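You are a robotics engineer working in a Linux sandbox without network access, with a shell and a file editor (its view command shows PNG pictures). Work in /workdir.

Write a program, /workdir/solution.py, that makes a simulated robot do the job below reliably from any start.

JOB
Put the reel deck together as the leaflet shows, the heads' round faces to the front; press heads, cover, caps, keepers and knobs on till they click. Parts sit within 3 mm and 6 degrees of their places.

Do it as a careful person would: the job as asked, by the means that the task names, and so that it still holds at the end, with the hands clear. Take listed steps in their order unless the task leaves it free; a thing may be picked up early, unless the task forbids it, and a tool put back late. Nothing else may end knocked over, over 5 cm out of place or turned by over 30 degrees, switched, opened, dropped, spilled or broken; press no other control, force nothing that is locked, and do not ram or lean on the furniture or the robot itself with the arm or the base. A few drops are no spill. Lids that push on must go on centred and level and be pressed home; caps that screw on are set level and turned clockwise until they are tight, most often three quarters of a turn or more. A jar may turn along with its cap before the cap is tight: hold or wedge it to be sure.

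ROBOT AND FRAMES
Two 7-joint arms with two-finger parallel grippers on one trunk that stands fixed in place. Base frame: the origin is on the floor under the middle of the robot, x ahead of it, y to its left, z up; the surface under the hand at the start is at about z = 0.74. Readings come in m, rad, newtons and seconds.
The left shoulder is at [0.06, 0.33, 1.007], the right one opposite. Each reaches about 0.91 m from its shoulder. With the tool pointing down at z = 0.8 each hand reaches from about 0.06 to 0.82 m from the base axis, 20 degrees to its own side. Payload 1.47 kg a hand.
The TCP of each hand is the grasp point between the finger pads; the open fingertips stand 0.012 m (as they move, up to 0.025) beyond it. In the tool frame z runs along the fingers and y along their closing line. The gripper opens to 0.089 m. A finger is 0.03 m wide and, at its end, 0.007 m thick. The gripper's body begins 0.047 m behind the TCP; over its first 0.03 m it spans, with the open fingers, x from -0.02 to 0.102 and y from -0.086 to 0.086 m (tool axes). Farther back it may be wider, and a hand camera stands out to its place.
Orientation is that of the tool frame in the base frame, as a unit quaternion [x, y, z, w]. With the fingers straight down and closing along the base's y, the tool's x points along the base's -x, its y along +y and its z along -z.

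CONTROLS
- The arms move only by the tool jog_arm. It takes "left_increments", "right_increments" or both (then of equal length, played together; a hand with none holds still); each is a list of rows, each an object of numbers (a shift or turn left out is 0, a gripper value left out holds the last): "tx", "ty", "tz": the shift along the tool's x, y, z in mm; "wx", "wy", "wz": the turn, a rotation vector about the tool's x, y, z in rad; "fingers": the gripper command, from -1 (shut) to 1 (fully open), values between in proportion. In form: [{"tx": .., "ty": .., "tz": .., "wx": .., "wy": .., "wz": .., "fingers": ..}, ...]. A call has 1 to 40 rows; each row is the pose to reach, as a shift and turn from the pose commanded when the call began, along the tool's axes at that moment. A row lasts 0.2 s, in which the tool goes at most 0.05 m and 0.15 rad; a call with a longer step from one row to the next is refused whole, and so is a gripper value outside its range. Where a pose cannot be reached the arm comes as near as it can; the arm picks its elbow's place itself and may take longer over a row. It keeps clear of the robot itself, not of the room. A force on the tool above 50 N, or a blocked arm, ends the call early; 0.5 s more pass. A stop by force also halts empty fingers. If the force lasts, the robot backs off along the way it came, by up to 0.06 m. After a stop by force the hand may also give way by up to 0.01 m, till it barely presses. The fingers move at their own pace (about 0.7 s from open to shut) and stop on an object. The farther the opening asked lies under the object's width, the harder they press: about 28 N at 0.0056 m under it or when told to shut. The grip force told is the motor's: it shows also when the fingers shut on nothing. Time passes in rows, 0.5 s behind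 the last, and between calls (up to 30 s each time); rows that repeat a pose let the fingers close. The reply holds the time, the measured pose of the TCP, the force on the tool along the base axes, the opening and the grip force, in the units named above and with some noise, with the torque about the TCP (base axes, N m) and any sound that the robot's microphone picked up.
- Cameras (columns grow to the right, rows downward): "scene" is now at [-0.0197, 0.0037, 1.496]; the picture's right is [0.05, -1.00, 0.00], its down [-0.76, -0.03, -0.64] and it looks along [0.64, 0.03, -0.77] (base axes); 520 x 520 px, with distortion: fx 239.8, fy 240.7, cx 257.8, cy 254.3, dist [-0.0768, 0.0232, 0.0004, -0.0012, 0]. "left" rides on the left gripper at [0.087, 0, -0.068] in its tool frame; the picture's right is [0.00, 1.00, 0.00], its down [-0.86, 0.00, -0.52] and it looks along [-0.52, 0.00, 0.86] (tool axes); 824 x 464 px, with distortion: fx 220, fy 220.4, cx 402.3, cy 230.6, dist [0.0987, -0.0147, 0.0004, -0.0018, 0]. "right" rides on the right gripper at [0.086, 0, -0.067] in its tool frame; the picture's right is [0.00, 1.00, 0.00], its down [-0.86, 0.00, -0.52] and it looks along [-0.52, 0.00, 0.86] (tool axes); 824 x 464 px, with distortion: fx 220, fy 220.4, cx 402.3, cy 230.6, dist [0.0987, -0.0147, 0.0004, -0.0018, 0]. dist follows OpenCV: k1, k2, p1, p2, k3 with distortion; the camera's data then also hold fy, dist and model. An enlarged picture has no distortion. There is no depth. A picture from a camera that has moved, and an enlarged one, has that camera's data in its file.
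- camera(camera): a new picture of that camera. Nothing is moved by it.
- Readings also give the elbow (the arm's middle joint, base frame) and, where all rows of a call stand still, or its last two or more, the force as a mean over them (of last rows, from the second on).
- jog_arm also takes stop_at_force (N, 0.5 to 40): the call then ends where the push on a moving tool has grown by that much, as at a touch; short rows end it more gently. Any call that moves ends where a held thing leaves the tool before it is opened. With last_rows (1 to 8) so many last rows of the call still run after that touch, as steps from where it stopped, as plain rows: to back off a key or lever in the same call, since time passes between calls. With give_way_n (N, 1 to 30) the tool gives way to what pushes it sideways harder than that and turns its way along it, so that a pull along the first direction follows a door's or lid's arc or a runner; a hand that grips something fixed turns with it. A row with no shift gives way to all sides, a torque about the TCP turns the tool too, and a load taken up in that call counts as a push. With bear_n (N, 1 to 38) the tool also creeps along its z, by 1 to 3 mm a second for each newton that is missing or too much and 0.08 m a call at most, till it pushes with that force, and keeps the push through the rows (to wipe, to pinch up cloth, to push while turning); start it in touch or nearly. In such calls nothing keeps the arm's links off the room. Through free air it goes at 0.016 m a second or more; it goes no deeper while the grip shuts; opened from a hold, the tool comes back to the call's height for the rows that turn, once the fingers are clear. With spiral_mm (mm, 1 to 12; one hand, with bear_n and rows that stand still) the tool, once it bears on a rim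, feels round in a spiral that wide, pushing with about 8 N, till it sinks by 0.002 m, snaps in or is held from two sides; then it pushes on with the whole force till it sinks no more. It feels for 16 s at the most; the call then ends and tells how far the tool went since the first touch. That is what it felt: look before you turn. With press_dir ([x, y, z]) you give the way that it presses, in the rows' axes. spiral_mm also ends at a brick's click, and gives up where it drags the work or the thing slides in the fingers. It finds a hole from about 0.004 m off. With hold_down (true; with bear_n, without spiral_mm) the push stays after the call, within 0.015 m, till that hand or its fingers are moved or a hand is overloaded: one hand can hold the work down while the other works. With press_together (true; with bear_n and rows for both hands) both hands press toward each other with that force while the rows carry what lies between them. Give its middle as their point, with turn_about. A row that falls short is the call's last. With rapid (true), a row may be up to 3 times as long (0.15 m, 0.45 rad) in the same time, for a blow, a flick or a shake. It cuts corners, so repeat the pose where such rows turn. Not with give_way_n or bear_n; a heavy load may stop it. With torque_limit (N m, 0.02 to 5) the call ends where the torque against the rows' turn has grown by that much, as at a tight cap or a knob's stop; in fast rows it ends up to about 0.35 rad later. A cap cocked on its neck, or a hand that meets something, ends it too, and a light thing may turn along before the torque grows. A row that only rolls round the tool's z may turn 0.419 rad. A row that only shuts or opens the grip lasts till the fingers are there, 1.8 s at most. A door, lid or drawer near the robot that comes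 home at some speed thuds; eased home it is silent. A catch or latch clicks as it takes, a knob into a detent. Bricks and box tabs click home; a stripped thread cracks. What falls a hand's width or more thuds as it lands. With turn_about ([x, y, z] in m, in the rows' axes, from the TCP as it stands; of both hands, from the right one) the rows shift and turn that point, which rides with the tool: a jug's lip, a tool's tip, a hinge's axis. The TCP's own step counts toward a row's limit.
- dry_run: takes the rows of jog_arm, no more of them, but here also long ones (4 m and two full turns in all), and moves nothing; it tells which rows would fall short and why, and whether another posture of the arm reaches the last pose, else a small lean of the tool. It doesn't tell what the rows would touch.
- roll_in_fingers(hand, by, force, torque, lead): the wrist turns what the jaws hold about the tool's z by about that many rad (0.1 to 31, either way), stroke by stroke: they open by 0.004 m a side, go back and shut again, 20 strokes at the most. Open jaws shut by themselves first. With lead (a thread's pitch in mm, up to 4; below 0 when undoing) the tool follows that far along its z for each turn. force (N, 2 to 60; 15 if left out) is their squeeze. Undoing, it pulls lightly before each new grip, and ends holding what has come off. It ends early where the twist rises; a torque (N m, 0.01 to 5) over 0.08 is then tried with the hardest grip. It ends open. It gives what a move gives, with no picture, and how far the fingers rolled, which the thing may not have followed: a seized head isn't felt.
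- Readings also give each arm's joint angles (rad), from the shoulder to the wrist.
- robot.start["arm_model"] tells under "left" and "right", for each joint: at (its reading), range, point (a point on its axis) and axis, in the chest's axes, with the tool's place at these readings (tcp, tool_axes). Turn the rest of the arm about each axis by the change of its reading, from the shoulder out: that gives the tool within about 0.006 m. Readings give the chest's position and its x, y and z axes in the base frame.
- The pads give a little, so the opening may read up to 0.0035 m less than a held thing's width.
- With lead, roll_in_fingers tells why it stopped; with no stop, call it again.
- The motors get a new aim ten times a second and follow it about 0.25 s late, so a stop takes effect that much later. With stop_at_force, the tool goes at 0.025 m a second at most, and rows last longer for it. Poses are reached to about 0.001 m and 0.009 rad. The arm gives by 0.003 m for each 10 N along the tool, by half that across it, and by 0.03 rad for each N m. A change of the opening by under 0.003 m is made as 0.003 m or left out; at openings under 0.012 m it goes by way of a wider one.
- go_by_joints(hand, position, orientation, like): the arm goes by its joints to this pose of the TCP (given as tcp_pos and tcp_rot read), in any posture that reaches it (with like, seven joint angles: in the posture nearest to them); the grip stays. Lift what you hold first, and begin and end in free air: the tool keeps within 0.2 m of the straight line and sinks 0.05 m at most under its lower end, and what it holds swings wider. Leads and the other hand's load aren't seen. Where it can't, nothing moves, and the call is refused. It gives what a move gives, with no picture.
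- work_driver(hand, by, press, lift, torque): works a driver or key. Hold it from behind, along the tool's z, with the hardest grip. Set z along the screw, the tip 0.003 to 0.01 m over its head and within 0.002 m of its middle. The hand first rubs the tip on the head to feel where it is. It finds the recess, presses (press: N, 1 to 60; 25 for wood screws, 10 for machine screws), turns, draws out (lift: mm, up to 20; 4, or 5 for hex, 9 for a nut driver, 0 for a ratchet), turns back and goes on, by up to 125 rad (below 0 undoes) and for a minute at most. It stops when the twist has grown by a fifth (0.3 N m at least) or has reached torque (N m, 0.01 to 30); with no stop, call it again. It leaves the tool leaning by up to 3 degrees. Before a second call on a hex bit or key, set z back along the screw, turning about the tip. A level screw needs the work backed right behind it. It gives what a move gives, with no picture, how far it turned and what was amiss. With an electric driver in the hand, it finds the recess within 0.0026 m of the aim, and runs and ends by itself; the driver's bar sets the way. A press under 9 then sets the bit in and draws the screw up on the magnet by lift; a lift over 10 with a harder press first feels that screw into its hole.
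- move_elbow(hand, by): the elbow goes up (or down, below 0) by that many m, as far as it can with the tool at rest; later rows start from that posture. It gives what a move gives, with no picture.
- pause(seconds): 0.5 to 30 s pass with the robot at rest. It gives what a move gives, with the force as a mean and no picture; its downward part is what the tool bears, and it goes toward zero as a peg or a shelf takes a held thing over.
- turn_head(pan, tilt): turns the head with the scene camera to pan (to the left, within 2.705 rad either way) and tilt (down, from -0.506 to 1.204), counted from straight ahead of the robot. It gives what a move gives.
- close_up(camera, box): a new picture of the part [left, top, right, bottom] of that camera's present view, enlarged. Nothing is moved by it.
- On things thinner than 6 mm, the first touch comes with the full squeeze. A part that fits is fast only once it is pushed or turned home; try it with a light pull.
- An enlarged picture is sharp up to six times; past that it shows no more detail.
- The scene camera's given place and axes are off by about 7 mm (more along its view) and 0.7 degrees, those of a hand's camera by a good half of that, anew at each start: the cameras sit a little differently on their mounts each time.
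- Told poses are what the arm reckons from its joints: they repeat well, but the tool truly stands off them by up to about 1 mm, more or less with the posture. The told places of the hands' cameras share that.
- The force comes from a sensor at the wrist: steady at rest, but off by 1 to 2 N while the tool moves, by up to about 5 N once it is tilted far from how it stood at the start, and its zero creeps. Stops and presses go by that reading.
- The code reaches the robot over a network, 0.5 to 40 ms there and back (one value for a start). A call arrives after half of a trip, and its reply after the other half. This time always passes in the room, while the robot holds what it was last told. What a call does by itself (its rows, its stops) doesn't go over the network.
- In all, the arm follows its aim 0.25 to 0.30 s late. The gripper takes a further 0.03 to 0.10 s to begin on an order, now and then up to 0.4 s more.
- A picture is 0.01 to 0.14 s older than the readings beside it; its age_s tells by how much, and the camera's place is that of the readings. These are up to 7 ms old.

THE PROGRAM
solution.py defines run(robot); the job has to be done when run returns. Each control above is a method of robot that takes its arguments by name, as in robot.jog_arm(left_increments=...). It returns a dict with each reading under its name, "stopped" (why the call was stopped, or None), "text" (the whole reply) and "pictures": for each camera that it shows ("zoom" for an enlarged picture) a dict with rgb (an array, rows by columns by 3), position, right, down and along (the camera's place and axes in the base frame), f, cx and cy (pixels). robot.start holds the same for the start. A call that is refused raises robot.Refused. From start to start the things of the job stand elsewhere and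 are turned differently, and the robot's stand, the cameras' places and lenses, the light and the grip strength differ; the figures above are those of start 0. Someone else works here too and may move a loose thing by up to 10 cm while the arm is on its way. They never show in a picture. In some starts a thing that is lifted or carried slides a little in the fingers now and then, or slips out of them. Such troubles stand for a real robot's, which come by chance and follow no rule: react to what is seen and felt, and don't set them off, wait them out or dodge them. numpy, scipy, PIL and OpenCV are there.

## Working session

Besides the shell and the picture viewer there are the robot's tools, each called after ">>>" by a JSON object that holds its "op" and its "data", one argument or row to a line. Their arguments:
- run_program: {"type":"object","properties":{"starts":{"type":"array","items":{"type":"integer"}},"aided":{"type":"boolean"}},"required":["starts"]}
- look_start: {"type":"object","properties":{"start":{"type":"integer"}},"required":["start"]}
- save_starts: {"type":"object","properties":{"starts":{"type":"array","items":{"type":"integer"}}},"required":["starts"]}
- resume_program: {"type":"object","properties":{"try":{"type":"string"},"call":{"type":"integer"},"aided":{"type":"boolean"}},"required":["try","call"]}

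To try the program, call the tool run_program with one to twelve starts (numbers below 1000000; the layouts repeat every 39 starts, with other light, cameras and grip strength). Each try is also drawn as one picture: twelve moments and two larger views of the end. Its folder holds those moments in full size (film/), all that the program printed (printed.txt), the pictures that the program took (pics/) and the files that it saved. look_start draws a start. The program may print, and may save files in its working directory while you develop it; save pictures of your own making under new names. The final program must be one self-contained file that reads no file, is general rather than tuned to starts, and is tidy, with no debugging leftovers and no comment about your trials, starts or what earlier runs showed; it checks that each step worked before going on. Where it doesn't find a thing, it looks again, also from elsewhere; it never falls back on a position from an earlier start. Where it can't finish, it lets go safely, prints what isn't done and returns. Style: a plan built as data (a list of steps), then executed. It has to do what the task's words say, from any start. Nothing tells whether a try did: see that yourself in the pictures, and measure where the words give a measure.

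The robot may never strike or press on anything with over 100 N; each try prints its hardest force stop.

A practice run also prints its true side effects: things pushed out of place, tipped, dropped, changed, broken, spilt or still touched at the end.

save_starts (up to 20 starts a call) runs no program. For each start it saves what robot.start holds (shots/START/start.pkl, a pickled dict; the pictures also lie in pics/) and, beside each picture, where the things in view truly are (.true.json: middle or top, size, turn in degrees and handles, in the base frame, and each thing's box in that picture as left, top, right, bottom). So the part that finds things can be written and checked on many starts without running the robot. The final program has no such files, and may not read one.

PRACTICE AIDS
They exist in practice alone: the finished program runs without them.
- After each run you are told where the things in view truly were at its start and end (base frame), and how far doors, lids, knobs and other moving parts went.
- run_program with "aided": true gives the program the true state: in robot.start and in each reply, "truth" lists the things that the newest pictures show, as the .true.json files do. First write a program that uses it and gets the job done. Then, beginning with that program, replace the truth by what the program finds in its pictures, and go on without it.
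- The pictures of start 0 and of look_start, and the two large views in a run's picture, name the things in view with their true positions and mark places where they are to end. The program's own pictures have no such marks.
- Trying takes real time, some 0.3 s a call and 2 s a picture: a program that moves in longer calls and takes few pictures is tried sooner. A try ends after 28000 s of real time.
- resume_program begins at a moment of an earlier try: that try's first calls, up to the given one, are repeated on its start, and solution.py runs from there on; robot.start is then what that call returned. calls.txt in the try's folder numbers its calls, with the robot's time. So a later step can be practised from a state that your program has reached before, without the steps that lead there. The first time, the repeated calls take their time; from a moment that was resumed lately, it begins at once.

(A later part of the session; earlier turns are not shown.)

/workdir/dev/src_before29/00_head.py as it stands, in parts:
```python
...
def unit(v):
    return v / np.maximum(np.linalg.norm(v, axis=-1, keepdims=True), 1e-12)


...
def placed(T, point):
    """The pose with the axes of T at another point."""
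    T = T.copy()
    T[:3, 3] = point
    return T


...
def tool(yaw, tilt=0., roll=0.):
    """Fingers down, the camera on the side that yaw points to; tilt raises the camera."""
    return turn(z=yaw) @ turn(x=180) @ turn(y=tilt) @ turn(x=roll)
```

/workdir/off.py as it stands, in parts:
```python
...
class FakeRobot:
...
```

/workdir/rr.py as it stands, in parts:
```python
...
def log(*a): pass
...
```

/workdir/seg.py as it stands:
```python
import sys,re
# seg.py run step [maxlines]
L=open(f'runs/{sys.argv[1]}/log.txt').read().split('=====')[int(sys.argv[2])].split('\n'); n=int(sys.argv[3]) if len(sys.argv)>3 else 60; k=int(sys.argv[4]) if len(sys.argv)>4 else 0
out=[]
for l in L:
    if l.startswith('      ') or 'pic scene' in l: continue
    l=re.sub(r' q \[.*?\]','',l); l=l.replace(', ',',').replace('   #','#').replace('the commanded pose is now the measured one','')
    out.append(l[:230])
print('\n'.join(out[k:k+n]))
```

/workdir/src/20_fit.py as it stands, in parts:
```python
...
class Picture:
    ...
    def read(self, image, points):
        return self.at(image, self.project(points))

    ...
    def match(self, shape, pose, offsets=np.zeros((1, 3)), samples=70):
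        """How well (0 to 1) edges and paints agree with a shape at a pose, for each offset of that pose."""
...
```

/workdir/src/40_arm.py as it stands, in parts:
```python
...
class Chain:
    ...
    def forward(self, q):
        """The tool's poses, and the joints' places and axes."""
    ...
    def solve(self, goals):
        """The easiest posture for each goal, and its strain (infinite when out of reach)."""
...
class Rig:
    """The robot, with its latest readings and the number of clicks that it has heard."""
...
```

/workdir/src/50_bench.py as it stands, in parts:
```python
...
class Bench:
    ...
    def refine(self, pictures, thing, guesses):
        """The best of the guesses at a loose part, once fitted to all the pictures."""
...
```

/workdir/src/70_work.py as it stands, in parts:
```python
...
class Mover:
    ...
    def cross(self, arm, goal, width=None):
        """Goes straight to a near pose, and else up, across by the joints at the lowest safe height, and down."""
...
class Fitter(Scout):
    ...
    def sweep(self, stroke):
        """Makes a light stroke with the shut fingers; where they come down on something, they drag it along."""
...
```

>>> {"op": "run_program", "data": {
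  "starts": [39,62,53,64],
  "aided": true
}}

```text
start 39: the program ran to its end; ended at 885 s after 542 calls; force stops 0; side effects: none; picture: runs/031_start39/film.png
truly, at the start (base frame, m): reel deck middle [0.591, 0.015, 0.792], turned -90.0 degrees; reel platter middle [0.656, 0.218, 0.755], turned -180.0 degrees; full reel middle [0.645, 0.369, 0.76], turned -92.0 degrees; guide roller middle [0.487, 0.416, 0.756], turned -67.0 degrees; reel platter middle [0.686, -0.222, 0.755], turned -90.0 degrees; empty reel middle [0.652, -0.357, 0.76], turned -90.0 degrees; guide roller middle [0.639, 0.458, 0.752], turned 14.0 degrees; pinch roller middle [0.478, 0.231, 0.756], turned -172.0 degrees; reel keeper middle [0.591, 0.27, 0.758], turned -86.0 degrees; black knob middle [0.514, 0.295, 0.758], turned 144.0 degrees; reel keeper middle [0.57, -0.187, 0.758], turned 86.0 degrees; black knob middle [0.436, 0.452, 0.758], turned -9.0 degrees; roller cap middle [0.499, 0.332, 0.755], turned -12.0 degrees; roller cap middle [0.526, 0.383, 0.755], turned -85.0 degrees; roller cap middle [0.524, 0.449, 0.755], turned -3.0 degrees; erase head middle [0.534, -0.384, 0.758], turned -173.0 degrees
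truly, at the end (base frame, m): reel deck middle [0.591, 0.015, 0.792], turned -90.0 degrees; reel platter middle [0.634, 0.09, 0.803], turned 109.0 degrees; full reel middle [0.633, 0.09, 0.82], turned -174.0 degrees; guide roller middle [0.547, 0.139, 0.814], turned 5.0 degrees; reel platter middle [0.633, -0.06, 0.803], turned -26.0 degrees; empty reel middle [0.633, -0.06, 0.82], turned 8.0 degrees; guide roller middle [0.545, -0.108, 0.814], turned 32.0 degrees; pinch roller middle [0.508, -0.072, 0.814], turned 157.0 degrees; reel keeper middle [0.634, 0.09, 0.843], turned 74.0 degrees; black knob middle [0.502, 0.14, 0.807], turned 61.0 degrees; reel keeper middle [0.633, -0.06, 0.843], turned 162.0 degrees; black knob middle [0.5, -0.113, 0.807], turned -104.0 degrees; roller cap middle [0.507, -0.072, 0.828], turned -72.0 degrees; roller cap middle [0.547, 0.14, 0.828], turned 34.0 degrees; roller cap middle [0.545, -0.108, 0.828], turned -105.0 degrees; erase head middle [0.533, 0.052, 0.81], turned -90.0 degrees
The reel deck is put together.

start 62: the program ran to its end; ended at 1031 s after 685 calls; force stops 2, the hardest at 50 N; side effects: none; picture: runs/031_start62/film.png
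truly, at the start (base frame, m): reel deck middle [0.652, -0.098, 0.792], turned 101.0 degrees; reel platter middle [0.818, 0.21, 0.746], turned -111.0 degrees; full reel middle [0.7, 0.265, 0.76], turned -90.0 degrees; guide roller middle [0.644, 0.137, 0.756], turned -18.0 degrees; reel platter middle [0.735, -0.33, 0.755], turned -90.0 degrees; empty reel middle [0.7, -0.465, 0.76], turned -90.0 degrees; guide roller middle [0.57, 0.141, 0.756], turned 85.0 degrees; pinch roller middle [0.53, 0.127, 0.756], turned -4.0 degrees; reel keeper middle [0.543, 0.321, 0.758], turned -106.0 degrees; black knob middle [0.599, 0.318, 0.758], turned 37.0 degrees; reel keeper middle [0.513, -0.325, 0.758], turned -85.0 degrees; black knob middle [0.495, 0.336, 0.758], turned 31.0 degrees; roller cap middle [0.545, 0.264, 0.755], turned 121.0 degrees; roller cap middle [0.644, 0.098, 0.755], turned -40.0 degrees; roller cap middle [0.659, 0.178, 0.755], turned 176.0 degrees; erase head middle [0.58, -0.47, 0.758], turned 55.0 degrees
truly, at the end (base frame, m): reel deck middle [0.652, -0.098, 0.792], turned 99.0 degrees; reel platter middle [0.598, -0.031, 0.803], turned -132.0 degrees; full reel middle [0.623, -0.179, 0.82], turned 132.0 degrees; guide roller middle [0.717, -0.213, 0.814], turned -34.0 degrees; reel platter middle [0.623, -0.179, 0.803], turned 2.0 degrees; empty reel middle [0.598, -0.031, 0.82], turned 18.0 degrees; guide roller middle [0.676, 0.032, 0.814], turned 66.0 degrees; pinch roller middle [0.719, 0.002, 0.814], turned -136.0 degrees; reel keeper middle [0.598, -0.031, 0.843], turned 141.0 degrees; black knob middle [0.72, 0.044, 0.807], turned 147.0 degrees; reel keeper middle [0.623, -0.179, 0.843], turned -49.0 degrees; black knob middle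 [0.761, -0.206, 0.807], turned -74.0 degrees; roller cap middle [0.676, 0.032, 0.828], turned 0.0 degrees; roller cap middle [0.72, 0.002, 0.828], turned 124.0 degrees; roller cap middle [0.717, -0.213, 0.828], turned 162.0 degrees; erase head middle [0.715, -0.124, 0.81], turned 99.0 degrees
The reel deck is put together.

start 53: the program ran to its end; ended at 946 s after 586 calls; force stops 0; side effects: none; picture: runs/031_start53/film.png
truly, at the start (base frame, m): reel deck middle [0.591, 0.049, 0.792], turned -88.0 degrees; reel platter middle [0.655, 0.311, 0.755], turned 179.0 degrees; full reel middle [0.65, 0.415, 0.76], turned -90.0 degrees; guide roller middle [0.493, 0.241, 0.756], turned -99.0 degrees; reel platter middle [0.664, -0.149, 0.755], turned -9.0 degrees; empty reel middle [0.65, -0.315, 0.76], turned -90.0 degrees; guide roller middle [0.514, 0.37, 0.756], turned -53.0 degrees; pinch roller middle [0.546, 0.45, 0.756], turned 161.0 degrees; reel keeper middle [0.515, 0.291, 0.758], turned 19.0 degrees; black knob middle [0.568, 0.246, 0.758], turned -44.0 degrees; reel keeper middle [0.585, -0.157, 0.758], turned -112.0 degrees; black knob middle [0.493, 0.486, 0.758], turned -95.0 degrees; roller cap middle [0.445, 0.322, 0.755], turned 46.0 degrees; roller cap middle [0.57, 0.31, 0.755], turned -73.0 degrees; roller cap middle [0.451, 0.523, 0.746], turned -9.0 degrees; erase head middle [0.53, -0.295, 0.765], turned -90.0 degrees
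truly, at the end (base frame, m): reel deck middle [0.591, 0.049, 0.792], turned -88.0 degrees; reel platter middle [0.631, 0.125, 0.803], turned 65.0 degrees; full reel middle [0.631, 0.125, 0.82], turned 135.0 degrees; guide roller middle [0.543, 0.171, 0.814], turned 131.0 degrees; reel platter middle [0.635, -0.025, 0.803], turned 76.0 degrees; empty reel middle [0.635, -0.025, 0.82], turned -94.0 degrees; guide roller middle [0.55, -0.077, 0.814], turned -178.0 degrees; pinch roller middle [0.511, -0.041, 0.814], turned 46.0 degrees; reel keeper middle [0.631, 0.125, 0.843], turned -98.0 degrees; black knob middle [0.498, 0.17, 0.807], turned -152.0 degrees; reel keeper middle [0.635, -0.025, 0.843], turned 12.0 degrees; black knob middle [0.505, -0.083, 0.807], turned -171.0 degrees; roller cap middle [0.543, 0.171, 0.828], turned -55.0 degrees; roller cap middle [0.511, -0.042, 0.828], turned -143.0 degrees; roller cap middle [0.55, -0.076, 0.828], turned 175.0 degrees; erase head middle [0.532, 0.083, 0.81], turned -88.0 degrees
The reel deck is put together.

start 64: the program ran to its end; ended at 1088 s after 669 calls; force stops 0; side effects: none; picture: runs/031_start64/film.png
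truly, at the start (base frame, m): reel deck middle [0.591, 0.093, 0.792], turned -86.0 degrees; reel platter middle [0.669, 0.307, 0.755], turned 67.0 degrees; full reel middle [0.665, 0.492, 0.76], turned 56.0 degrees; guide roller middle [0.53, 0.325, 0.756], turned -90.0 degrees; reel platter middle [0.687, -0.14, 0.755], turned 4.0 degrees; empty reel middle [0.653, -0.261, 0.76], turned -90.0 degrees; guide roller middle [0.439, 0.351, 0.756], turned -155.0 degrees; pinch roller middle [0.443, 0.288, 0.756], turned -131.0 degrees; reel keeper middle [0.605, 0.364, 0.758], turned 128.0 degrees; black knob middle [0.512, 0.412, 0.758], turned -144.0 degrees; reel keeper middle [0.504, -0.334, 0.758], turned -55.0 degrees; black knob middle [0.528, 0.455, 0.758], turned 115.0 degrees; roller cap middle [0.443, 0.421, 0.755], turned 131.0 degrees; roller cap middle [0.532, 0.565, 0.746], turned 143.0 degrees; roller cap middle [0.438, 0.478, 0.755], turned 57.0 degrees; erase head middle [0.538, -0.283, 0.758], turned -27.0 degrees
truly, at the end (base frame, m): reel deck middle [0.591, 0.093, 0.792], turned -86.0 degrees; reel platter middle [0.628, 0.17, 0.803], turned 37.0 degrees; full reel middle [0.628, 0.17, 0.82], turned 42.0 degrees; guide roller middle [0.538, 0.213, 0.814], turned -120.0 degrees; reel platter middle [0.638, 0.021, 0.803], turned 6.0 degrees; empty reel middle [0.638, 0.021, 0.82], turned -93.0 degrees; guide roller middle [0.554, -0.034, 0.814], turned -5.0 degrees; pinch roller middle [0.514, 0.0, 0.814], turned 44.0 degrees; reel keeper middle [0.628, 0.17, 0.843], turned -115.0 degrees; black knob middle [0.493, 0.21, 0.807], turned -177.0 degrees; reel keeper middle [0.638, 0.021, 0.843], turned 21.0 degrees; black knob middle [0.51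, -0.042, 0.807], turned -81.0 degrees; roller cap middle [0.514, -0.001, 0.828], turned -63.0 degrees; roller cap middle [0.554, -0.034, 0.828], turned -84.0 degrees; roller cap middle [0.538, 0.213, 0.828], turned 21.0 degrees; erase head middle [0.531, 0.125, 0.81], turned -86.0 degrees
The reel deck is put together.
```

```bash
cd /workdir; python dig.py runs/031_start*
```

```text
## runs/031_start39
 S
erase hea: Pr[t-29>t59]stop Pr[t0>t0] L1.06[-0.2,-0.0]/.76 f6.9 <snap> SP[0.1,0.7,0.4]
record he: Pr[t-26>t59]stop Pr[t0>t0] L0.94[-0.1,-0.3]/.74 f7.3 <snap> SP[-1.2,-1.4,0.8]
play head: Pr[t0>t0] L1.08[-0.0,0.2]/.66 f6.8 <snap> SP[-0.1,0.2,-0.1]
head cove: Pr[t0>t0] L1.27[0.1,0.1]/.53 f1.4 ps-0.35 <snap> pr-1.08
pinch rol: Pl[t0>t0] L1.20[0.2,0.1]/.62 f21.4 SP[0.4,0.1,-0.2]
guide rol: Pl[t0>t0] L0.94[-0.4,-0.2]/.68 f-0.3
guide rol: Pl[t24>t-10]stop Pl[t0>t0] L1.10[0.6,0.3]/.58 f0.0
roller ca: Pl[t0>t0] L0.99[0.5,0.8]/.55 f0.9 <snap> ps-0.20
roller ca: Pl[t0>t0] L0.78[-0.3,-0.6]/.57 f1.1 <snap> ps-0.30
roller ca: Pl[t0>t0] L0.88[0.8,0.4]/.57 f0.8 <snap> ps-0.30
reel plat: Pl[t0>t0] L1.18[0.0,0.0]/.82 f0.1
reel plat: Pr[t0>t0] L1.08[-0.2,-0.2]/.63 f0.2
full reel: Pl[t0>t0] L1.03[0.4,0.1] f-0.0
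empty ree: Pr[t0>t0] L1.06[-0.0,-0.1]/.66 f-0.2
reel keep: Pl[t0>t0] L0.87[0.7,0.3]/.82 f0.8 <snap> ps-0.69
reel keep: Pr[t0>t0] L0.93[0.2,-0.8]/.60 f1.1 <snap> ps-0.20
black kno: Pl[t0>t0] L1.08[0.5,0.2]/.59 f0.8 <snap> ps-0.60
black kno: Pl[t0>t0] L1.07[0.2,0.1]/.56 f1.0 <snap> ps-0.30
## runs/031_start53
 S
erase hea: Pr[t0>t0] L1.14[-0.2,-0.4]/.67 f8.9 <snap> SP[-0.5,0.5,0.5]
record he: Pr[t0>t0] L1.02[-0.0,0.5]/.72 f6.8 <snap> SP[-0.5,0.6,0.3]
play head: Pr[t0>t0] L1.09[0.0,0.4]/.75 f8.4 <snap> SP[-1.1,0.5,0.2]
head cove: Pr[t0>t0] L0.98[0.4,-0.1]/.59 f-0.7 <snap> ps-3.25
pinch rol: Pl[t0>t0] L1.17[0.4,-0.3]/.53 f-0.2
guide rol: Pl[t3>t0]stop Pl[t0>t0] L1.06[0.2,-0.3]/.56 f-0.2
guide rol: Pl[t0>t0] L1.02[0.6,-0.3]/.55 f-0.2
roller ca: Pl[t0>t0] L0.87[0.5,0.1]/.50 f1.2 <snap> ps-0.20
roller ca: Pl[t0>t0] L0.81[0.5,-0.0]/.62 f1.3 <snap> ps-0.21
roller ca: Pl[t59>t-9]stop nocarry ref Pl[t-6>t59]stop nocarry ref Pl[t0>t0] L0.80[-0.7,-0.3]/.54 f0.8 <snap> ps-0.39
reel plat: Pl[t0>t0] L1.04[0.9,-0.2]/.50 f0.5
reel plat: Pr[t0>t0] L1.13[0.1,0.1]/.64 f46.0 SP[-2.5,0.4,-1.1]
full reel: Pl[t0>t0] L0.96[0.2,0.1]/.40 f0.2
empty ree: Pr[t0>t0] L1.10[0.2,0.0]/.49 f0.0
reel keep: Pl[t0>t0] L0.91[-0.2,0.5]/.57 f10.5 SP[0.0,0.4,0.8] <snap> ps-0.50
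reel keep: Pr[t0>t0] !!the reel keeper is not where it was seen!! S Pr[t0>t0] L0.82[-0.1,-0.4]/.65 f1.2 <snap> ps0.10
black kno: Pl[t0>t0] L1.17[-0.1,-0.3]/.45 f11.1 <snap> SP[-1.3,-0.1,-0.4]
black kno: Pl[t0>t0] L1.01[-0.0,-0.7]/.64 f10.8 <snap> SP[-0.6,-0.6,-0.3]
## runs/031_start62
 S
erase hea: Pr[t-29>t59]stop Pr[t0>t0] L1.08[-0.0,0.4]/.69 f6.8 <snap> SP[0.1,0.4,0.5]
record he: Pr[t0>t0] L1.03[-0.1,0.7]/.72 f6.4 <snap> SP[-0.7,-1.3,-0.3]
play head: Pr[t0>t0] L1.05[0.0,-0.3]/.64 f6.4 <snap> SP[-1.0,0.7,0.0]
head cove: Pr[t5>t0]stop Pr[t0>t0] L1.13[-0.0,-0.2]/.54 f-0.5 ps-0.99 <snap> pr-1.37
pinch rol: Pl[t-20>t-20] L1.29[-0.1,0.1]/.55 f-0.1
guide rol: Pr[t9>t10] L0.72[0.3,-0.0]/.59 f-0.1
guide rol: Pl[t0>t0] L0.88[-0.0,0.1]/.69 f-0.5
roller ca: Pl[t20>t20] !!the roller cap is not properly between the finge!! S Pl[t20>t20] L0.92[-0.6,-0.3]/.64 f1.2 <snap> ps-0.19
roller ca: Pr[t19>t20] L0.81[-0.1,-0.3]/.72 f0.9 <snap> ps-0.49
roller ca: Pl[t0>t0] L0.95[-0.2,0.5]/.63 f1.1 <snap> ps-0.20
reel plat: Pr[t0>t0] L1.19[-0.6,0.6]/.74 f-0.1
reel plat: Pl[t19>t20] !!the held thing left the tool; the commanded pose!! S pin0.00 Pl[t23>t20] L1.18[0.4,-0.4] f0.3
full reel: Pl[t20>t20] !!the held thing left the tool; the commanded pose!! S pin0.27 Pl[t19>t20] L1.01[0.5,-0.3]/.61 f0.1
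empty ree: Pr[t0>t0] L0.99[-0.1,0.1]/.59 f-0.4
reel keep: Pr[t0>t0] L0.87[0.3,0.4]/.82 f1.1 <snap> ps-0.20
reel keep: Pl[t0>t0] L0.83[-0.2,1.0]/.71 f10.6 <snap> SP[0.1,1.1,-0.3]
black kno: Pr[t39>t39] Pr[t59>t-19]stop Pr[t39>t39] !!the black knob is not seen clearly!! S Pr[t39>t39] Pr[t59>t-19]stop Pr[t39>t39] !!the black knob is not seen clearly!! !!the force on the tool passed its limit at 50 N (!! S Pr[t19>t20] !!the force on the tool passed its limit at 50 N (!! S Pr[t29>t30] L0.99[0.0,-0.1] f12.5 <snap> SP[-2.0,-2.1,0.5]
black kno: Pl[t-10>t-10] L1.04[-0.1,-0.4]/.25 f11.6 SP[2.5,-0.1,0.7] <snap> ps-0.90
## runs/031_start64
 S
erase hea: Pr[t-29>t59]stop Pr[t0>t0] L1.04[0.0,0.3]/.69 f7.2 <snap> SP[-0.5,0.9,0.9]
record he: Pr[t-27>t59]stop Pr[t0>t0] L0.98[0.0,-0.2]/.73 f7.0 <snap> SP[0.1,-0.8,0.1]
play head: Pr[t0>t0] L1.00[0.1,0.6]/.65 f6.9 SP[-0.8,0.1,4.3] <snap> ps-0.12
head cove: Pr[t0>t0] L1.19[-0.0,0.3]/.53 f-0.1 ps-0.26 <snap> pr-1.28
pinch rol: Pl[t0>t0] L1.17[-0.4,-0.3]/.60 f21.9 SP[-0.8,0.2,-0.5]
guide rol: Pl[t0>t0] L1.13[0.5,0.3]/.63 f-0.3
guide rol: Pl[t0>t0] L0.94[-0.6,-0.3]/.64 f-0.6
roller ca: Pl[t0>t0] L0.45[-0.5,0.0] SLID/.60 f1.8 <snap> ps0.53
roller ca: Pl[t0>t0] !!the held thing left the tool; the commanded pose!! S pin0.26 Pl[t0>t0] L0.98[0.3,0.3]/.64 f1.3 <snap> ps0.11
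roller ca: Pl[t60>t-9]stop Pl[t-10>t59]stop nocarry ref ref Pl[t0>t0] L0.65[-0.4,-0.6]/.63 f0.5 <snap> ps-0.50
reel plat: Pl[t0>t0] L1.12[0.4,-0.0]/.58 f0.1
reel plat: Pr[t0>t0] L1.13[0.5,0.1]/.64 f0.1
full reel: Pl[t0>t0] L1.08[-0.1,-0.1]/.45 f9.7 pr0.08
empty ree: Pr[t0>t0] L1.07[0.1,0.1]/.62 f-0.2
reel keep: Pl[t0>t0] !!the reel keeper is no longer held as it was!! S pin0.00 Pl[t-27>t59]stop nocarry ref ref Pl[t0>t0] L0.91[-1.1,-0.2]/.55 f0.8 <snap> ps-0.59
reel keep: Pr[t0>t0] L0.86[0.0,-0.6]/.66 f9.8 <snap> SP[-0.2,-0.7,-0.4]
black kno: Pl[t0>t0] L1.08[0.1,0.1]/.58 f10.5 <snap> SP[0.1,0.5,-0.1]
black kno: Pl[t0>t0] L1.03[-0.3,-0.7]/.61 f10.6 <snap> SP[-0.8,0.1,-0.3]
```

```bash
cd /workdir; python seg.py 031_start62 17 150 | cut -c1-200
```

```text
 black knob (-89,124,3.2) cpu 113
rss 422
#552 841.6 jog l  [597.6,-32.3,926.2] F [-0.1,-0.4,-0.6] w28.7 
#553 843.5 go_ l  [557.3,360.4,925.8] F [0.3,-0.6,-0.2] w28.7 
#554 844.7 jog l  [557.1,360.5,850.6] F [0.2,-0.6,0.2] w28.7 
#555 845.5 jog l  [557.5,360.3,851.0] F [0.1,-0.6,0.0] w28.7 
#556 pic left
guesses 0.71/2 0.71/2 0.69/9 0.69/9 0.68/9 0.66/10 0.66/10 0.58/30 0.58/29 0.58/29 0.58/29
study 0.71 2.35 [599.22,317.8,758.68] [-0.17,-0.24,0.18] sup 0.66 clash False TRUE[-0.2,0.2,-0.7] t0
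plan right (596,314,782 y50 t39) -> (760,-208,831 y55 t39) hold [-4.34,0.0,33.45] lift 0.00 True
#557 849.5 go_ l  [299.7,550.2,1050.2] F [-0.2,-0.1,-0.6] w28.7 
#558 850.8 jog r  [300.0,-549.8,1049.8] F [0.1,0.0,-0.3] w28.7 
#559 854.3 go_ r  [597.3,313.5,844.6] F [0.1,-0.1,-0.2] w28.7 
#560 856.0 jog r  [596.0,315.1,815.3] F [0.3,-0.3,-0.4] w28.7 
#561 856.8 jog r  [596.3,314.8,815.1] F [0.2,-0.1,-0.4] w28.7 
#562 pic right
hover 0.63 178.17 [0.63,-0.25,-2.0] [114.75,138.68,-0.0]
plan right (590,306,779 y49 t59) -> (513,199,779 y180 t-19) hold [15.0,-0.0,-11.4] lift 0.00 False
#563 866.8 jog r  [589.4,306.7,811.4] F [0.2,0.0,-0.3] w28.7 
#564 867.5 jog r  [589.9,306.3,811.4] F [0.3,-0.1,0.0] w28.7 
#565 pic right
hover 0.73 1.59 [-0.13,-0.33,1.02] [-118.32,-135.65,0.0]
plan right (596,313,782 y47 t39) -> (760,-208,831 y55 t39) hold [-4.34,0.0,33.45] lift 0.00 True
#566 869.9 jog r  [597.2,313.9,814.9] F [0.0,0.1,-0.2] w28.7 
#567 870.7 jog r  [597.1,314.1,815.3] F [-0.1,0.2,-0.2] w28.7 
#568 pic right
hover 0.66 179.81 [0.29,0.05,-4.03] [121.24,133.05,-0.0]
SETBACK the black knob is not seen clearly
#569 872.6 jog r  [596.8,313.5,844.2] F [0.3,0.1,-0.2] w28.7 
#570 875.3 go_ r  [299.8,-550.2,1049.1] F [-0.1,-0.1,-0.5] w28.7 
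survey [653.35,-98.73,795.0,0.0,-0.0,-169.64] 
#581 880.2 jog l  [300.0,550.3,1050.1] F [0.1,-0.8,0.0] w28.7 
#582 882.0 go_ l  [549.9,346.8,850.4] F [0.1,-0.7,-0.4] w28.7 
#583 882.8 jog l  [549.8,347.3,850.8] F [0.1,-0.5,-0.2] w28.7 
#584 pic left
guesses 0.75/3 0.73/2 0.62/26 0.61/26 0.60/25 0.59/29
study 0.76 3.96 [598.57,318.3,757.75] [-2.52,0.54,-0.75] sup 0.62 clash False TRUE[0.4,-0.3,0.2] t0
plan right (596,314,782 y59 t39) -> (760,-208,831 y55 t39) hold [-4.34,0.0,33.45] lift 0.00 True
#585 886.1 go_ l  [299.4,550.3,1050.1] F [0.0,-0.5,-0.1] w28.7 
#586 887.9 jog r  [299.8,-550.1,1049.8] F [0.3,-0.1,-0.2] w28.7 
#587 891.5 go_ r  [597.1,313.7,845.8] F [0.2,0.0,-0.4] w28.7 
#588 893.3 jog r  [596.1,314.2,815.4] F [0.1,0.1,-0.1] w28.7 
#589 894.1 jog r  [596.2,314.1,815.2] F [0.3,0.0,-0.1] w28.7 
#590 pic right
hover 0.67 178.92 [1.0,-0.88,-2.51] [91.08,155.26,-0.0]
plan right (590,305,779 y53 t59) -> (513,199,779 y180 t-19) hold [15.0,-0.0,-11.4] lift 0.00 False
#591 904.4 jog r  [590.6,305.1,812.3] F [0.4,-0.2,-0.2] w28.7 
#592 906.0 jog r  [590.5,305.2,812.2] F [0.2,-0.1,0.0] w28.7 
#593 pic right
hover 0.72 0.74 [0.12,-0.41,0.22] [105.76,145.65,-0.0]
plan right (596,313,782 y48 t39) -> (760,-208,831 y55 t39) hold [-4.34,0.0,33.45] lift 0.00 True
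#594 908.2 jog r  [596.3,314.3,815.4] F [-0.2,-0.1,-0.6] w28.7 
#595 908.9 jog r  [596.5,313.9,815.2] F [0.1,-0.1,-0.4] w28.7 
#596 pic right
hover 0.64 178.42 [0.34,0.15,-4.81] [118.82,135.21,-0.0]
SETBACK the black knob is not seen clearly
#597 910.9 jog r  [596.4,313.5,843.9] F [0.1,-0.1,0.0] w28.7 
#598 912.6 go_ r  [687.3,25.7,856.0] F [0.3,0.0,-0.2] w32.0 stops so far: 1,the hardest at 50 N | stopped (right hand): the force on the tool passed its limit at 50 N (the readings are from after the 
SETBACK stopped (right hand): the force on the tool passed its limit at 50 N (the readings are from after the stop); 
#599 913.6 jog r  [686.4,26.3,913.3] F [0.3,-0.2,-1.2] w32.0 stops so far: 1,the hardest at 50 N
#600 916.6 go_ r  [301.0,-550.0,1050.1] F [0.1,-0.2,-0.3] w32.0 stops so far: 1,the hardest at 50 N
survey [653.35,-98.73,795.0,0.0,-0.0,-169.64] 
#611 921.2 jog l  [299.8,550.5,1049.4] F [0.0,-0.4,0.1] w28.7 stops so far: 1,the hardest at 50 N
#612 922.9 go_ l  [455.4,378.0,850.8] F [0.5,-0.7,-0.1] w28.7 stops so far: 1,the hardest at 50 N
#613 923.6 jog l  [455.3,378.1,850.9] F [0.4,-0.6,-0.2] w28.7 stops so far: 1,the hardest at 50 N
#614 pic left
guesses 0.73/1 0.73/3 0.72/9 0.71/9 0.71/9 0.70/11 0.69/12 0.59/27 0.58/28 0.57/30 0.57/30
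#615 926.2 jog l  [488.4,343.2,859.6] F [-0.5,-0.9,0.3] w28.7 stops so far: 1,the hardest at 50 N
#616 927.0 jog l  [488.1,343.0,859.2] F [-0.5,-0.5,0.0] w28.7 stops so far: 1,the hardest at 50 N
#617 pic left
study 0.76 0.85 [494.75,335.85,759.32] [-2.11,-0.19,0.82] sup 0.67 clash False TRUE[0.2,0.1,-1.3] t0
plan right (494,335,780 y52 t19) -> (762,-204,829 y-4 t20) hold [-0.5,0.0,31.26] lift 0.00 True
#618 930.8 go_ l  [300.4,550.1,1049.9] F [0.2,-0.5,-0.2] w28.7 stops so far: 1,the hardest at 50 N
#619 932.7 jog r  [300.0,-550.0,1050.0] F [0.0,-0.1,-0.3] w28.7 stops so far: 1,the hardest at 50 N
#620 935.0 go_ r  [599.2,-20.6,858.7] F [1.4,-2.7,1.4] w35.6 stops so far: 2,the hardest at 50 N | stopped (right hand): the force on the tool passed its limit at 50 N (the readings are from after the
SETBACK stopped (right hand): the force on the tool passed its limit at 50 N (the readings are from after the stop); 
#621 936.1 jog r  [599.0,-22.4,915.1] F [0.4,-0.1,-0.4] w35.3 stops so far: 2,the hardest at 50 N
#622 939.1 go_ r  [301.1,-549.8,1049.8] F [0.3,0.0,-0.5] w35.3 stops so far: 2,the hardest at 50 N
survey [653.35,-98.73,795.0,0.0,-0.0,-169.64] 
#633 945.1 jog l  [299.7,549.8,1049.9] F [-0.2,-0.3,0.2] w28.7 stops so far: 2,the hardest at 50 N
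#634 946.8 go_ l  [455.7,377.6,851.0] F [0.0,-0.3,-0.1] w28.7 stops so far: 2,the hardest at 50 N
#635 947.6 jog l  [455.2,377.9,850.7] F [-0.1,-0.7,0.1] w28.7 stops so far: 2,the hardest at 50 N
#636 pic left
guesses 0.76/3 0.75/1 0.62/25 0.59/28 0.59/28 0.58/29
#637 949.4 jog l  [487.9,342.8,858.9] F [0.3,-0.6,-0.1] w28.7 stops so far: 2,the hardest at 50 N
#638 950.1 jog l  [487.7,343.1,858.8] F [0.0,-0.4,-0.2] w28.7 stops so far: 2,the hardest at 50 N
#639 pic left
study 0.75 0.14 [495.02,335.77,759.26] [-1.92,-0.26,0.76] sup 0.67 clash False TRUE[-0.0,0.2,-1.3] t0
plan right (494,334,779 y83 t29) -> (761,-204,829 y-19 t30) hold [-1.44,0.0,31.0] lift 0.00 True
#640 953.0 go_ l  [299.4,549.8,1050.0] F [0.2,-0.7,0.2] w28.7 stops so far: 2,the hardest at 50 N
#641 955.1 jog r  [300.1,-549.5,1050.0] F [0.1,0.0,-0.2] w29.0 stops so far: 2,the hardest at 50 N
#642 958.5 go_ r  [495.9,333.3,845.5] F [0.3,0.0,-0.3] w29.0 stops so far: 2,the hardest at 50 N
#643 960.3 jog r  [494.7,334.8,815.2] F [0.4,0.4,-0.3] w29.0 stops so far: 2,the hardest at 50 N
#644 961.1 jog r  [494.7,334.7,815.2] F [0.3,0.2,-0.4] w29.0 stops so far: 2,the hardest at 50 N
#645 pic right
hover 0.59 0.35 [0.74,-0.38,1.14] [-0.0,0.0,0.68]
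#646 962.1 jog r  [495.6,333.5,799.5] F [0.5,-0.3,-0.1] w29.0 stops so far: 2,the hardest at 50 N
#647 964.3 jog r stop_a=5 [495.9,333.8,780.2] F [0.4,-0.3,-0.1] w29.0 stops so far: 2,the hardest at 50 N
at grasp [0.28,-0.16,0.2]
#648 965.3 jog r  [495.9,333.7,780.2] F [0.2,-0.2,-0.1] w22.8 stops so far: 2,the hardest at 50 N
#649 966.2 jog r  [495.3,334.1,800.0] F [-0.1,0.1,-0.2] w22.8 stops so far: 2,the hardest at 50 N
carry 32 [812.0,813.0,813.0,813.0,813.0,813.0,813.0,813.0,813.0,813.0,813.0,813.0,813.0,813.0,843.0,865.0,876.0,886.0,886.0,887.0,887.0,887.0,887.0,887.0,887.0,887.0,887.0,887.0,887.0,887.0,886.0,860.
#650 970.5 jog r  [623.8,73.5,865.1] F [0.1,0.1,-0.5] w22.8 stops so far: 2,the hardest at 50 N
#651 974.6 jog r  [761.7,-204.0,860.1] F [0.3,-0.2,-0.3] w22.8 stops so far: 2,the hardest at 50 N
#652 975.4 jog r  [761.7,-203.8,860.4] F [0.2,-0.2,-0.4] w22.8 stops so far: 2,the hardest at 50 N
#653 pic right
load 0.99[0.0,-0.1,0.0]0 0.87[0.2,-0.2,0.6]0 0.74[-0.3,0.0,-1.2]5 
held [-14.17,-0.0,27.85,-173.68,0.11,-46.58] TRUE[-0.2,0.6,-0.7] t0
edges 25
#654 976.6 jog r  [761.7,-203.8,860.3] F [0.3,-0.2,-0.4] w22.8 stops so far: 2,the hardest at 50 N
#655 978.4 jog r stop_a=4 [761.7,-203.7,844.8] F [0.2,-0.2,-0.2] w22.8 stops so far: 2,the hardest at 50 N
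#656 980.1 jog r stop_a=4 [761.7,-204.1,841.9] F [-0.3,-0.1,0.6] w22.8 stops so far: 2,the hardest at 50 N | stopped in row 6 (right hand): the force on the tool changed by as much as was asked; the c
foot [0.04,-0.18,12.52]
#657 985.6 jog r bear_n=18 spiral=2.5 [759.7,-206.0,829.9] F [1.0,0.5,-0.6] w22.8 the right tool went since the first touch: [-0.0025,-0.0023,-0.0122] | heard: snap | stops so far: 2,the hardest at 50
spiralled [-1.96,-2.08,0.52]
#658 987.0 jog r  [760.8,-206.1,829.7] F [0.0,-0.2,-0.4] w40.9 stops so far: 2,the hardest at 50 N
#659 988.3 jog r  [759.6,-206.1,861.1] F [0.0,0.0,-0.3] w40.9 stops so far: 2,the hardest at 50 N
```

```bash
cd /workdir; sed -n 1,94p src/40_arm.py; grep -E "#(558|559|569|570|586|587|597|598|599|600|619|620|621|622|641|642) " runs/031_start62/log.txt | cut -c1-130
```

```text
# ---------------------------------------------------------------- the robot

def fingertip(width):
    """How far the fingertips stand beyond the TCP at an opening."""
    return np.sqrt(55 ** 2 - (width / 2 - 8.9) ** 2) - 30


def fingers(width):
    tip = fingertip(width)
    return Shape(*[solid for side in (1, -1) for solid in (
        prism(oblong(30.6, 6.6, (0, side * (width / 2 + 3.3))), tip - 40, tip, 'black', 3),
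        prism(oblong(18, 6, (0, side * (width / 2 + 9.3))), tip - 40, tip - 8.5, 'black', 3))])


class Chain:
    """Forward and inverse kinematics of one arm, for many poses at once."""
    LEVER = 300.

    def __init__(self, model, chest):
        self.at = np.array(model['at'])
        self.low, self.high = np.array(model['range']).T
        self.point = apply(chest, 1000 * np.array(model['point']))
        self.axis = unit(np.array(model['axis'])) @ chest[:3, :3].T
        self.tcp = apply(chest, 1000 * np.array(model['tcp']))
        self.frame = chest[:3, :3] @ Rotation.from_matrix(np.array(model['tool_axes']).T).as_matrix()
        self.cross = np.array([np.cross(np.eye(3), a) for a in self.axis])

    def forward(self, q):
        """The tool's poses, and the joints' places and axes."""
        R, t = np.tile(np.eye(3), (len(q), 1, 1)), np.zeros((len(q), 3))
        points, axes = np.zeros((2, len(q), 7, 3))
        for j, K in enumerate(self.cross):
            points[:, j], axes[:, j] = R @ self.point[j] + t, R @ self.axis[j]
            a = (q[:, j] - self.at[j])[:, None, None]
            R = R @ (np.eye(3) + np.sin(a) * K + (1 - np.cos(a)) * (K @ K))
            t = points[:, j] - R @ self.point[j]
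        T = np.tile(np.eye(4), (len(q), 1, 1))
        T[:, :3, :3], T[:, :3, 3] = R @ self.frame, R @ self.tcp + t
        return T, points, axes

    def sweep(self, first, last):
        """The poses that the tool may pass between two postures; one of the heavy joints may lag or lead."""
        lags, share = np.r_[np.eye(7)[[0, 1, 3]], -np.eye(7)[[0, 1, 3]]], np.linspace(0, 1, 45)[:, None, None]
        shares = share + lags * np.minimum(0.04, np.minimum(share, 1 - share))
        return self.forward(first + shares.reshape(-1, 7) * (last - first))[0]

    def error(self, goals, T):
        twist = Rotation.from_matrix(goals[:, :3, :3] @ T[:, :3, :3].transpose(0, 2, 1))
        return np.c_[(goals - T)[:, :3, 3] / self.LEVER, twist.as_rotvec()]

    def refine(self, goals, q, steps=30):
        """Joint angles near q that reach the goals, and by how much they miss them."""
        q = np.array(np.broadcast_to(q, (len(goals), 7)))
        for i in range(steps):
            T, points, axes = self.forward(q)
            J = np.concatenate([np.cross(axes, T[:, None, :3, 3] - points) / self.LEVER, axes], 2)
            pull = -q * [0, 0, 0.25, 0, 0.04, 0, 0]
            pull += 0.5 * (np.maximum(self.low + 0.3 - q, 0) - np.maximum(q - self.high + 0.3, 0))
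            pull *= i < steps - 5
            rest = self.error(goals, T) - (pull[:, None] @ J)[:, 0]
            dq = pull + (J @ np.linalg.solve(J.transpose(0, 2, 1) @ J + 3e-3 * np.eye(6), rest[..., None]))[..., 0]
            dq /= np.maximum(1, np.abs(dq).max(1, keepdims=True) / 0.4)
            q = np.clip(q + dq, self.low + 0.03, self.high - 0.03)
        return q, self.LEVER * np.linalg.norm(self.error(goals, self.forward(q)[0]), axis=1)

    def strain(self, q, miss):
        """How awkward a posture is: a stretched or swung elbow, a joint near its stop, a straight wrist."""
        room, swung, bent = np.minimum(q - self.low, self.high - q).min(1), np.abs(q[:, 2]), q[:, 3]
        cost = 0.6 * swung + 0.15 * np.abs(q[:, 4]) + 2 * np.maximum(0.35 - np.abs(q[:, 5]), 0)
        cost += 4 * np.maximum(0.45 - room, 0) + 3 * np.maximum(1 - bent, 0)
        cost += 15 * (np.maximum(0.15 - room, 0) + np.maximum(0.65 - bent, 0) + np.maximum(swung - 1.1, 0))
        return np.where((miss < 0.5) & (bent > 0.45), cost, np.inf)

    def solve(self, goals):
        """The easiest posture for each goal, and its strain (infinite when out of reach)."""
        goals = np.reshape(goals, (-1, 4, 4))
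        wrist = goals[:, :3, 3] - 150 * goals[:, :3, 2] - self.point[0]
        found = []
        for bend in (1.1, -0.5):
            q = np.tile([0, 0.3, 0, 1.7, 0, bend, 0], (len(goals), 1))
            q[:, 0] = np.arctan2(wrist[:, 1], wrist[:, 0]) * np.sign(self.axis[0, 2])
            T, _, axes = self.forward(q)
            a, b = T[:, :3, 2], goals[:, :3, 2]
            x = T[:, :3, 0] - (a + b) * ((T[:, :3, 0] * b).sum(1) / (1.001 + (a * b).sum(1)))[:, None]
            roll = np.arctan2((np.cross(x, goals[:, :3, 0]) * b).sum(1), (x * goals[:, :3, 0]).sum(1))
            q[:, 6] = roll * np.sign((axes[:, 6] * a).sum(1))
            q, miss = self.refine(goals, q)
            found.append((q, self.strain(q, miss)))
        (first, one), (second, other) = found
        return np.where((one <= other)[:, None], first, second), np.minimum(one, other)


   #558 850.8 jog r  [300.0, -549.8, 1049.8] F [0.1, 0.0, -0.3] w28.7 q [-0.7, -0.5, 0.0, 2.3, 0.0, 1.4, -0.7] 
   #559 854.3 go_ r  [597.3, 313.5, 844.6] F [0.1, -0.1, -0.2] w28.7 q [0.9, 1.1, 0.0, 1.0, -0.0, 0.3, -0.0] 
   #569 872.6 jog r  [596.8, 313.5, 844.2] F [0.3, 0.1, -0.2] w28.7 q [0.9, 1.1, -0.1, 1.0, 0.0, 0.3, 0.1] 
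   #570 875.3 go_ r  [299.8, -550.2, 1049.1] F [-0.1, -0.1, -0.5] w28.7 q [-0.8, -0.5, 0.0, 2.3, 0.0, 1.4, -0.7] 
   #586 887.9 jog r  [299.8, -550.1, 1049.8] F [0.3, -0.1, -0.2] w28.7 q [-0.8, -0.5, 0.0, 2.3, 0.0, 1.4, -0.7] 
   #587 891.5 go_ r  [597.1, 313.7, 845.8] F [0.2, 0.0, -0.4] w28.7 q [0.8, 1.1, 0.1, 1.0, 0.2, 0.4, -0.4] 
   #597 910.9 jog r  [596.4, 313.5, 843.9] F [0.1, -0.1, 0.0] w28.7 q [1.0, 1.1, -0.3, 1.0, 0.4, 0.4, -0.2] 
   #598 912.6 go_ r  [687.3, 25.7, 856.0] F [0.3, 0.0, -0.2] w32.0 q [0.5, 0.8, -0.0, 1.4, 0.2, 0.7, -0.4] stops so far: 1, the ha
   #599 913.6 jog r  [686.4, 26.3, 913.3] F [0.3, -0.2, -1.2] w32.0 q [0.5, 0.7, -0.0, 1.3, 0.2, 0.8, -0.4] stops so far: 1, the h
   #600 916.6 go_ r  [301.0, -550.0, 1050.1] F [0.1, -0.2, -0.3] w32.0 q [-0.8, -0.5, 0.0, 2.3, 0.0, 1.4, -0.7] stops so far: 1, t
   #619 932.7 jog r  [300.0, -550.0, 1050.0] F [0.0, -0.1, -0.3] w28.7 q [-0.8, -0.5, 0.0, 2.3, 0.0, 1.4, -0.7] stops so far: 1, t
   #620 935.0 go_ r  [599.2, -20.6, 858.7] F [1.4, -2.7, 1.4] w35.6 q [0.5, 0.7, 0.0, 1.3, -0.1, 1.2, -0.3] stops so far: 2, the h
   #621 936.1 jog r  [599.0, -22.4, 915.1] F [0.4, -0.1, -0.4] w35.3 q [0.5, 0.7, 0.0, 1.3, -0.1, 1.3, -0.3] stops so far: 2, the 
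   #622 939.1 go_ r  [301.1, -549.8, 1049.8] F [0.3, 0.0, -0.5] w35.3 q [-0.8, -0.5, 0.0, 2.3, 0.0, 1.4, -0.7] stops so far: 2, th
   #641 955.1 jog r  [300.1, -549.5, 1050.0] F [0.1, 0.0, -0.2] w29.0 q [-0.8, -0.5, 0.0, 2.3, 0.0, 1.4, -0.7] stops so far: 2, th
   #642 958.5 go_ r  [495.9, 333.3, 845.5] F [0.3, 0.0, -0.3] w29.0 q [0.9, 1.0, 0.1, 1.0, 0.3, 0.7, -0.7] stops so far: 2, the ha
```

>>> {"op": "save_starts", "data": {
  "starts": [62]
}}

```text
shots/62: start.pkl, pics/000_scene.true.json, pics/000_right.true.json, pics/000_left.true.json
```

```bash
cd /workdir; cat > t47.py <<'EOF'
exec(open('rr.py').read())
rig=Rig(FakeRobot(62)); arm=rig.arms[1]; ch=arm.chain
qh=ch.solve(arm.home)[0][0]
for name,goal,q0 in (('597',placed(tool(48,39),[596.4,313.5,843.9]),[1,1.1,-.3,1,.4,.4,-.2]),('619',placed(tool(52,19),[495,335,845]),None)):
    q=ch.solve(goal)[0][0] if q0 is None else ch.refine(goal[None],np.array(q0))[0][0]
    print(name,q,qh)
    qs=np.linspace(q,qh,21)[:12]; T=ch.forward(qs)[0]
    for a,b in zip(qs,T): print('  ',a,b[:3,3])
    S=ch.sweep(q,qh); near=np.linalg.norm(S[:,:2,3]-([687,26] if q0 else [599,-21]),axis=1)<40; print(S[near][:,:3,3])
EOF
python t47.py
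```

```text
597 [ 0.91  1.12 -0.05  0.96  0.02  0.38  0.05] [-0.74 -0.52  0.    2.29  0.    1.38 -0.74]
   [ 0.91  1.12 -0.05  0.96  0.02  0.38  0.05] [596.4 313.5 843.9]
   [ 0.82  1.04 -0.05  1.03  0.02  0.43  0.01] [640.01 259.04 865.27]
   [ 0.74  0.96 -0.05  1.09  0.02  0.48 -0.03] [676.5  200.58 886.14]
   [ 0.66  0.87 -0.04  1.16  0.01  0.53 -0.07] [705.49 139.1  906.36]
   [ 0.58  0.79 -0.04  1.23  0.01  0.58 -0.11] [726.76  75.63 925.79]
   [ 0.49  0.71 -0.04  1.29  0.01  0.63 -0.15] [740.23  11.18 944.29]
   [ 0.41  0.63 -0.04  1.36  0.01  0.68 -0.19] [745.95 -53.23 961.76]
   [ 0.33  0.55 -0.03  1.43  0.01  0.73 -0.23] [ 744.11 -116.62  978.06]
   [ 0.25  0.46 -0.03  1.49  0.01  0.78 -0.27] [ 735.05 -178.05  993.1 ]
   [ 0.16  0.38 -0.03  1.56  0.01  0.83 -0.31] [ 719.21 -236.65 1006.76]
   [ 0.08  0.3  -0.03  1.62  0.01  0.88 -0.35] [ 697.14 -291.66 1018.97]
   [-0.    0.22 -0.02  1.69  0.01  0.93 -0.39] [ 669.49 -342.37 1029.65]
[[723.1   33.09 908.03]
 [721.76  26.21 952.37]]
619 [ 1.    1.19 -0.01  0.63 -0.03  0.98  0.1 ] [-0.74 -0.52  0.    2.29  0.    1.38 -0.74]
   [ 1.    1.19 -0.01  0.63 -0.03  0.98  0.1 ] [495. 335. 845.]
   [ 0.91  1.11 -0.01  0.72 -0.03  1.    0.06] [545.28 287.1  868.44]
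   [ 0.83  1.02 -0.    0.8  -0.03  1.02  0.02] [589.08 234.   891.33]
   [ 0.74  0.94 -0.    0.88 -0.03  1.04 -0.02] [625.81 176.65 913.47]
   [ 0.65  0.85 -0.    0.97 -0.02  1.06 -0.06] [655.02 116.07 934.7 ]
   [ 0.56  0.76 -0.    1.05 -0.02  1.08 -0.11] [676.43  53.33 954.86]
   [ 0.48  0.68 -0.    1.13 -0.02  1.1  -0.15] [689.93 -10.49 973.79]
   [ 0.39  0.59 -0.    1.21 -0.02  1.12 -0.19] [695.54 -74.3  991.34]
   [ 0.3   0.51 -0.    1.3  -0.02  1.14 -0.23] [ 693.48 -137.04 1007.37]
   [ 0.22  0.42 -0.    1.38 -0.02  1.16 -0.28] [ 684.09 -197.72 1021.76]
   [ 0.13  0.33 -0.    1.46 -0.01  1.18 -0.32] [ 667.86 -255.41 1034.39]
   [ 0.04  0.25 -0.    1.55 -0.01  1.2  -0.36] [ 645.41 -309.28 1045.18]
[]
```

```bash
cd /workdir; grep -h REFUSED runs/03*/log.txt runs/026*/log.txt | sed 's/[0-9.]\+/N/g' | cut -c1-330 | sort | uniq -c | sort -rn | head; cat > t48.py <<'EOF'
exec(open('rr.py').read())
rows=[]
for run in sorted(glob.glob('runs/03[01]_*')):
    st=int(run.split('start')[1]); rig=Rig(FakeRobot(st%39)); last={}; t0=0; ref=0
    for l in open(run+'/log.txt'):
        if 'REFUSED' in l: ref+=1
        m=re.match(r'   #(\d+) ([\d.]+) (\w+) (\w) .*?(\[.*?\]) F .* q (\[.*?\])',l)
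        if not m: continue
        q=np.array(eval(m[6])); t=float(m[2])
        if m[3]=='go_' and m[4] in last:
            ch=rig.arms[m[4]=='r'].chain; way=ch.forward(np.linspace(last[m[4]],q,15))[0][:,:3,3]
            ch_=unit(way[-1]-way[0]); bow=np.linalg.norm(np.cross(way-way[0],ch_),axis=1).max()
            rows.append((bow,np.linalg.norm(way-np.linspace(way[0],way[-1],15),axis=1).max(),min(way[0,2],way[-1,2])-way[:,2].min(),np.abs(q-last[m[4]]).max(),t-t0,ref,st,int(m[1])))
        ref=0; last[m[4]]=q; t0=t
R=np.array(rows); print(len(R),'bow>120',(R[:,1]>120).sum(),'bow>150',(R[:,1]>150).sum(),'sink>30',(R[:,2]>30).sum())
print(R[np.argsort(-R[:,0])[:22]]); print(R[np.argsort(-R[:,2])[:12]])
EOF
python t48.py
```

```text
     24    REFUSED go_by_joints go_by_joints was refused: it found no way there; nothing moved
568 bow>120 107 bow>150 69 sink>30 11
[[307.63 321.28   0.     1.7    2.7    0.    62.   570.  ]
 [294.49 306.4    0.     1.6    3.5    0.    62.   559.  ]
 [293.82 305.74   0.     1.7    3.4    0.    62.   642.  ]
 [291.56 301.42   0.     1.6    3.6    0.    62.   587.  ]
 [252.98 263.67   0.     1.6    3.5    0.    62.   309.  ]
 [247.75 258.64   0.     2.9    4.1    0.    50.   726.  ]
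 [240.22 252.39   0.     1.7    2.8    0.    46.   637.  ]
 [239.97 251.75   0.     2.5    4.4    0.    58.   648.  ]
 [229.95 240.68   0.     1.6    2.8    0.    62.   214.  ]
 [225.25 239.38   0.     1.7    8.     0.    62.   456.  ]
 [223.01 237.34   0.     1.9    9.     0.    58.   619.  ]
 [222.21 231.72   0.     1.4    3.2    0.    62.   482.  ]
 [196.7  206.16   0.     3.2    9.1    0.    46.    14.  ]
 [196.67 206.13   0.     1.5   16.7    0.    46.    29.  ]
 [192.28 202.86   0.     1.6   10.5    0.    62.    29.  ]
 [188.63 195.89   0.     1.4    3.1    0.    44.   494.  ]
 [185.63 194.75   0.     3.2    9.1    0.    50.    14.  ]
 [185.58 194.7    0.     3.2    4.5    0.    64.    30.  ]
 [184.12 193.2    0.     3.2    6.4    0.    62.    14.  ]
 [183.17 191.13   0.     1.5   16.7    0.    58.    29.  ]
 [182.38 227.24  17.18   2.4    3.6    0.    46.   129.  ]
 [181.11 189.77   0.     3.2    8.5    0.    58.    14.  ]]
[[139.93 143.18 109.3    1.6    2.7    0.    50.   241.  ]
 [101.7  110.55  83.13   1.4    2.4    0.    62.    65.  ]
 [ 59.58  67.8   55.05   1.2    2.1    0.    50.   516.  ]
 [111.98 112.96  49.32   2.5    4.1    0.    64.    65.  ]
 [132.93 152.78  44.94   2.     3.     0.    53.   297.  ]
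 [ 92.56  95.12  42.4    2.8    3.9    0.    46.   118.  ]
 [ 49.    93.59  42.4    2.8    3.9    0.    46.   148.  ]
 [129.63 134.5   36.64   1.9    3.     0.    50.   475.  ]
 [107.21 135.4   34.48   1.7    2.8    0.    64.   387.  ]
 [ 63.02 128.41  32.21   2.     3.     0.    46.   573.  ]
 [ 13.14  42.19  30.17   1.2    2.1    0.    64.   348.  ]
 [122.11 142.23  26.53   1.7    2.7    0.    64.   572.  ]]
```

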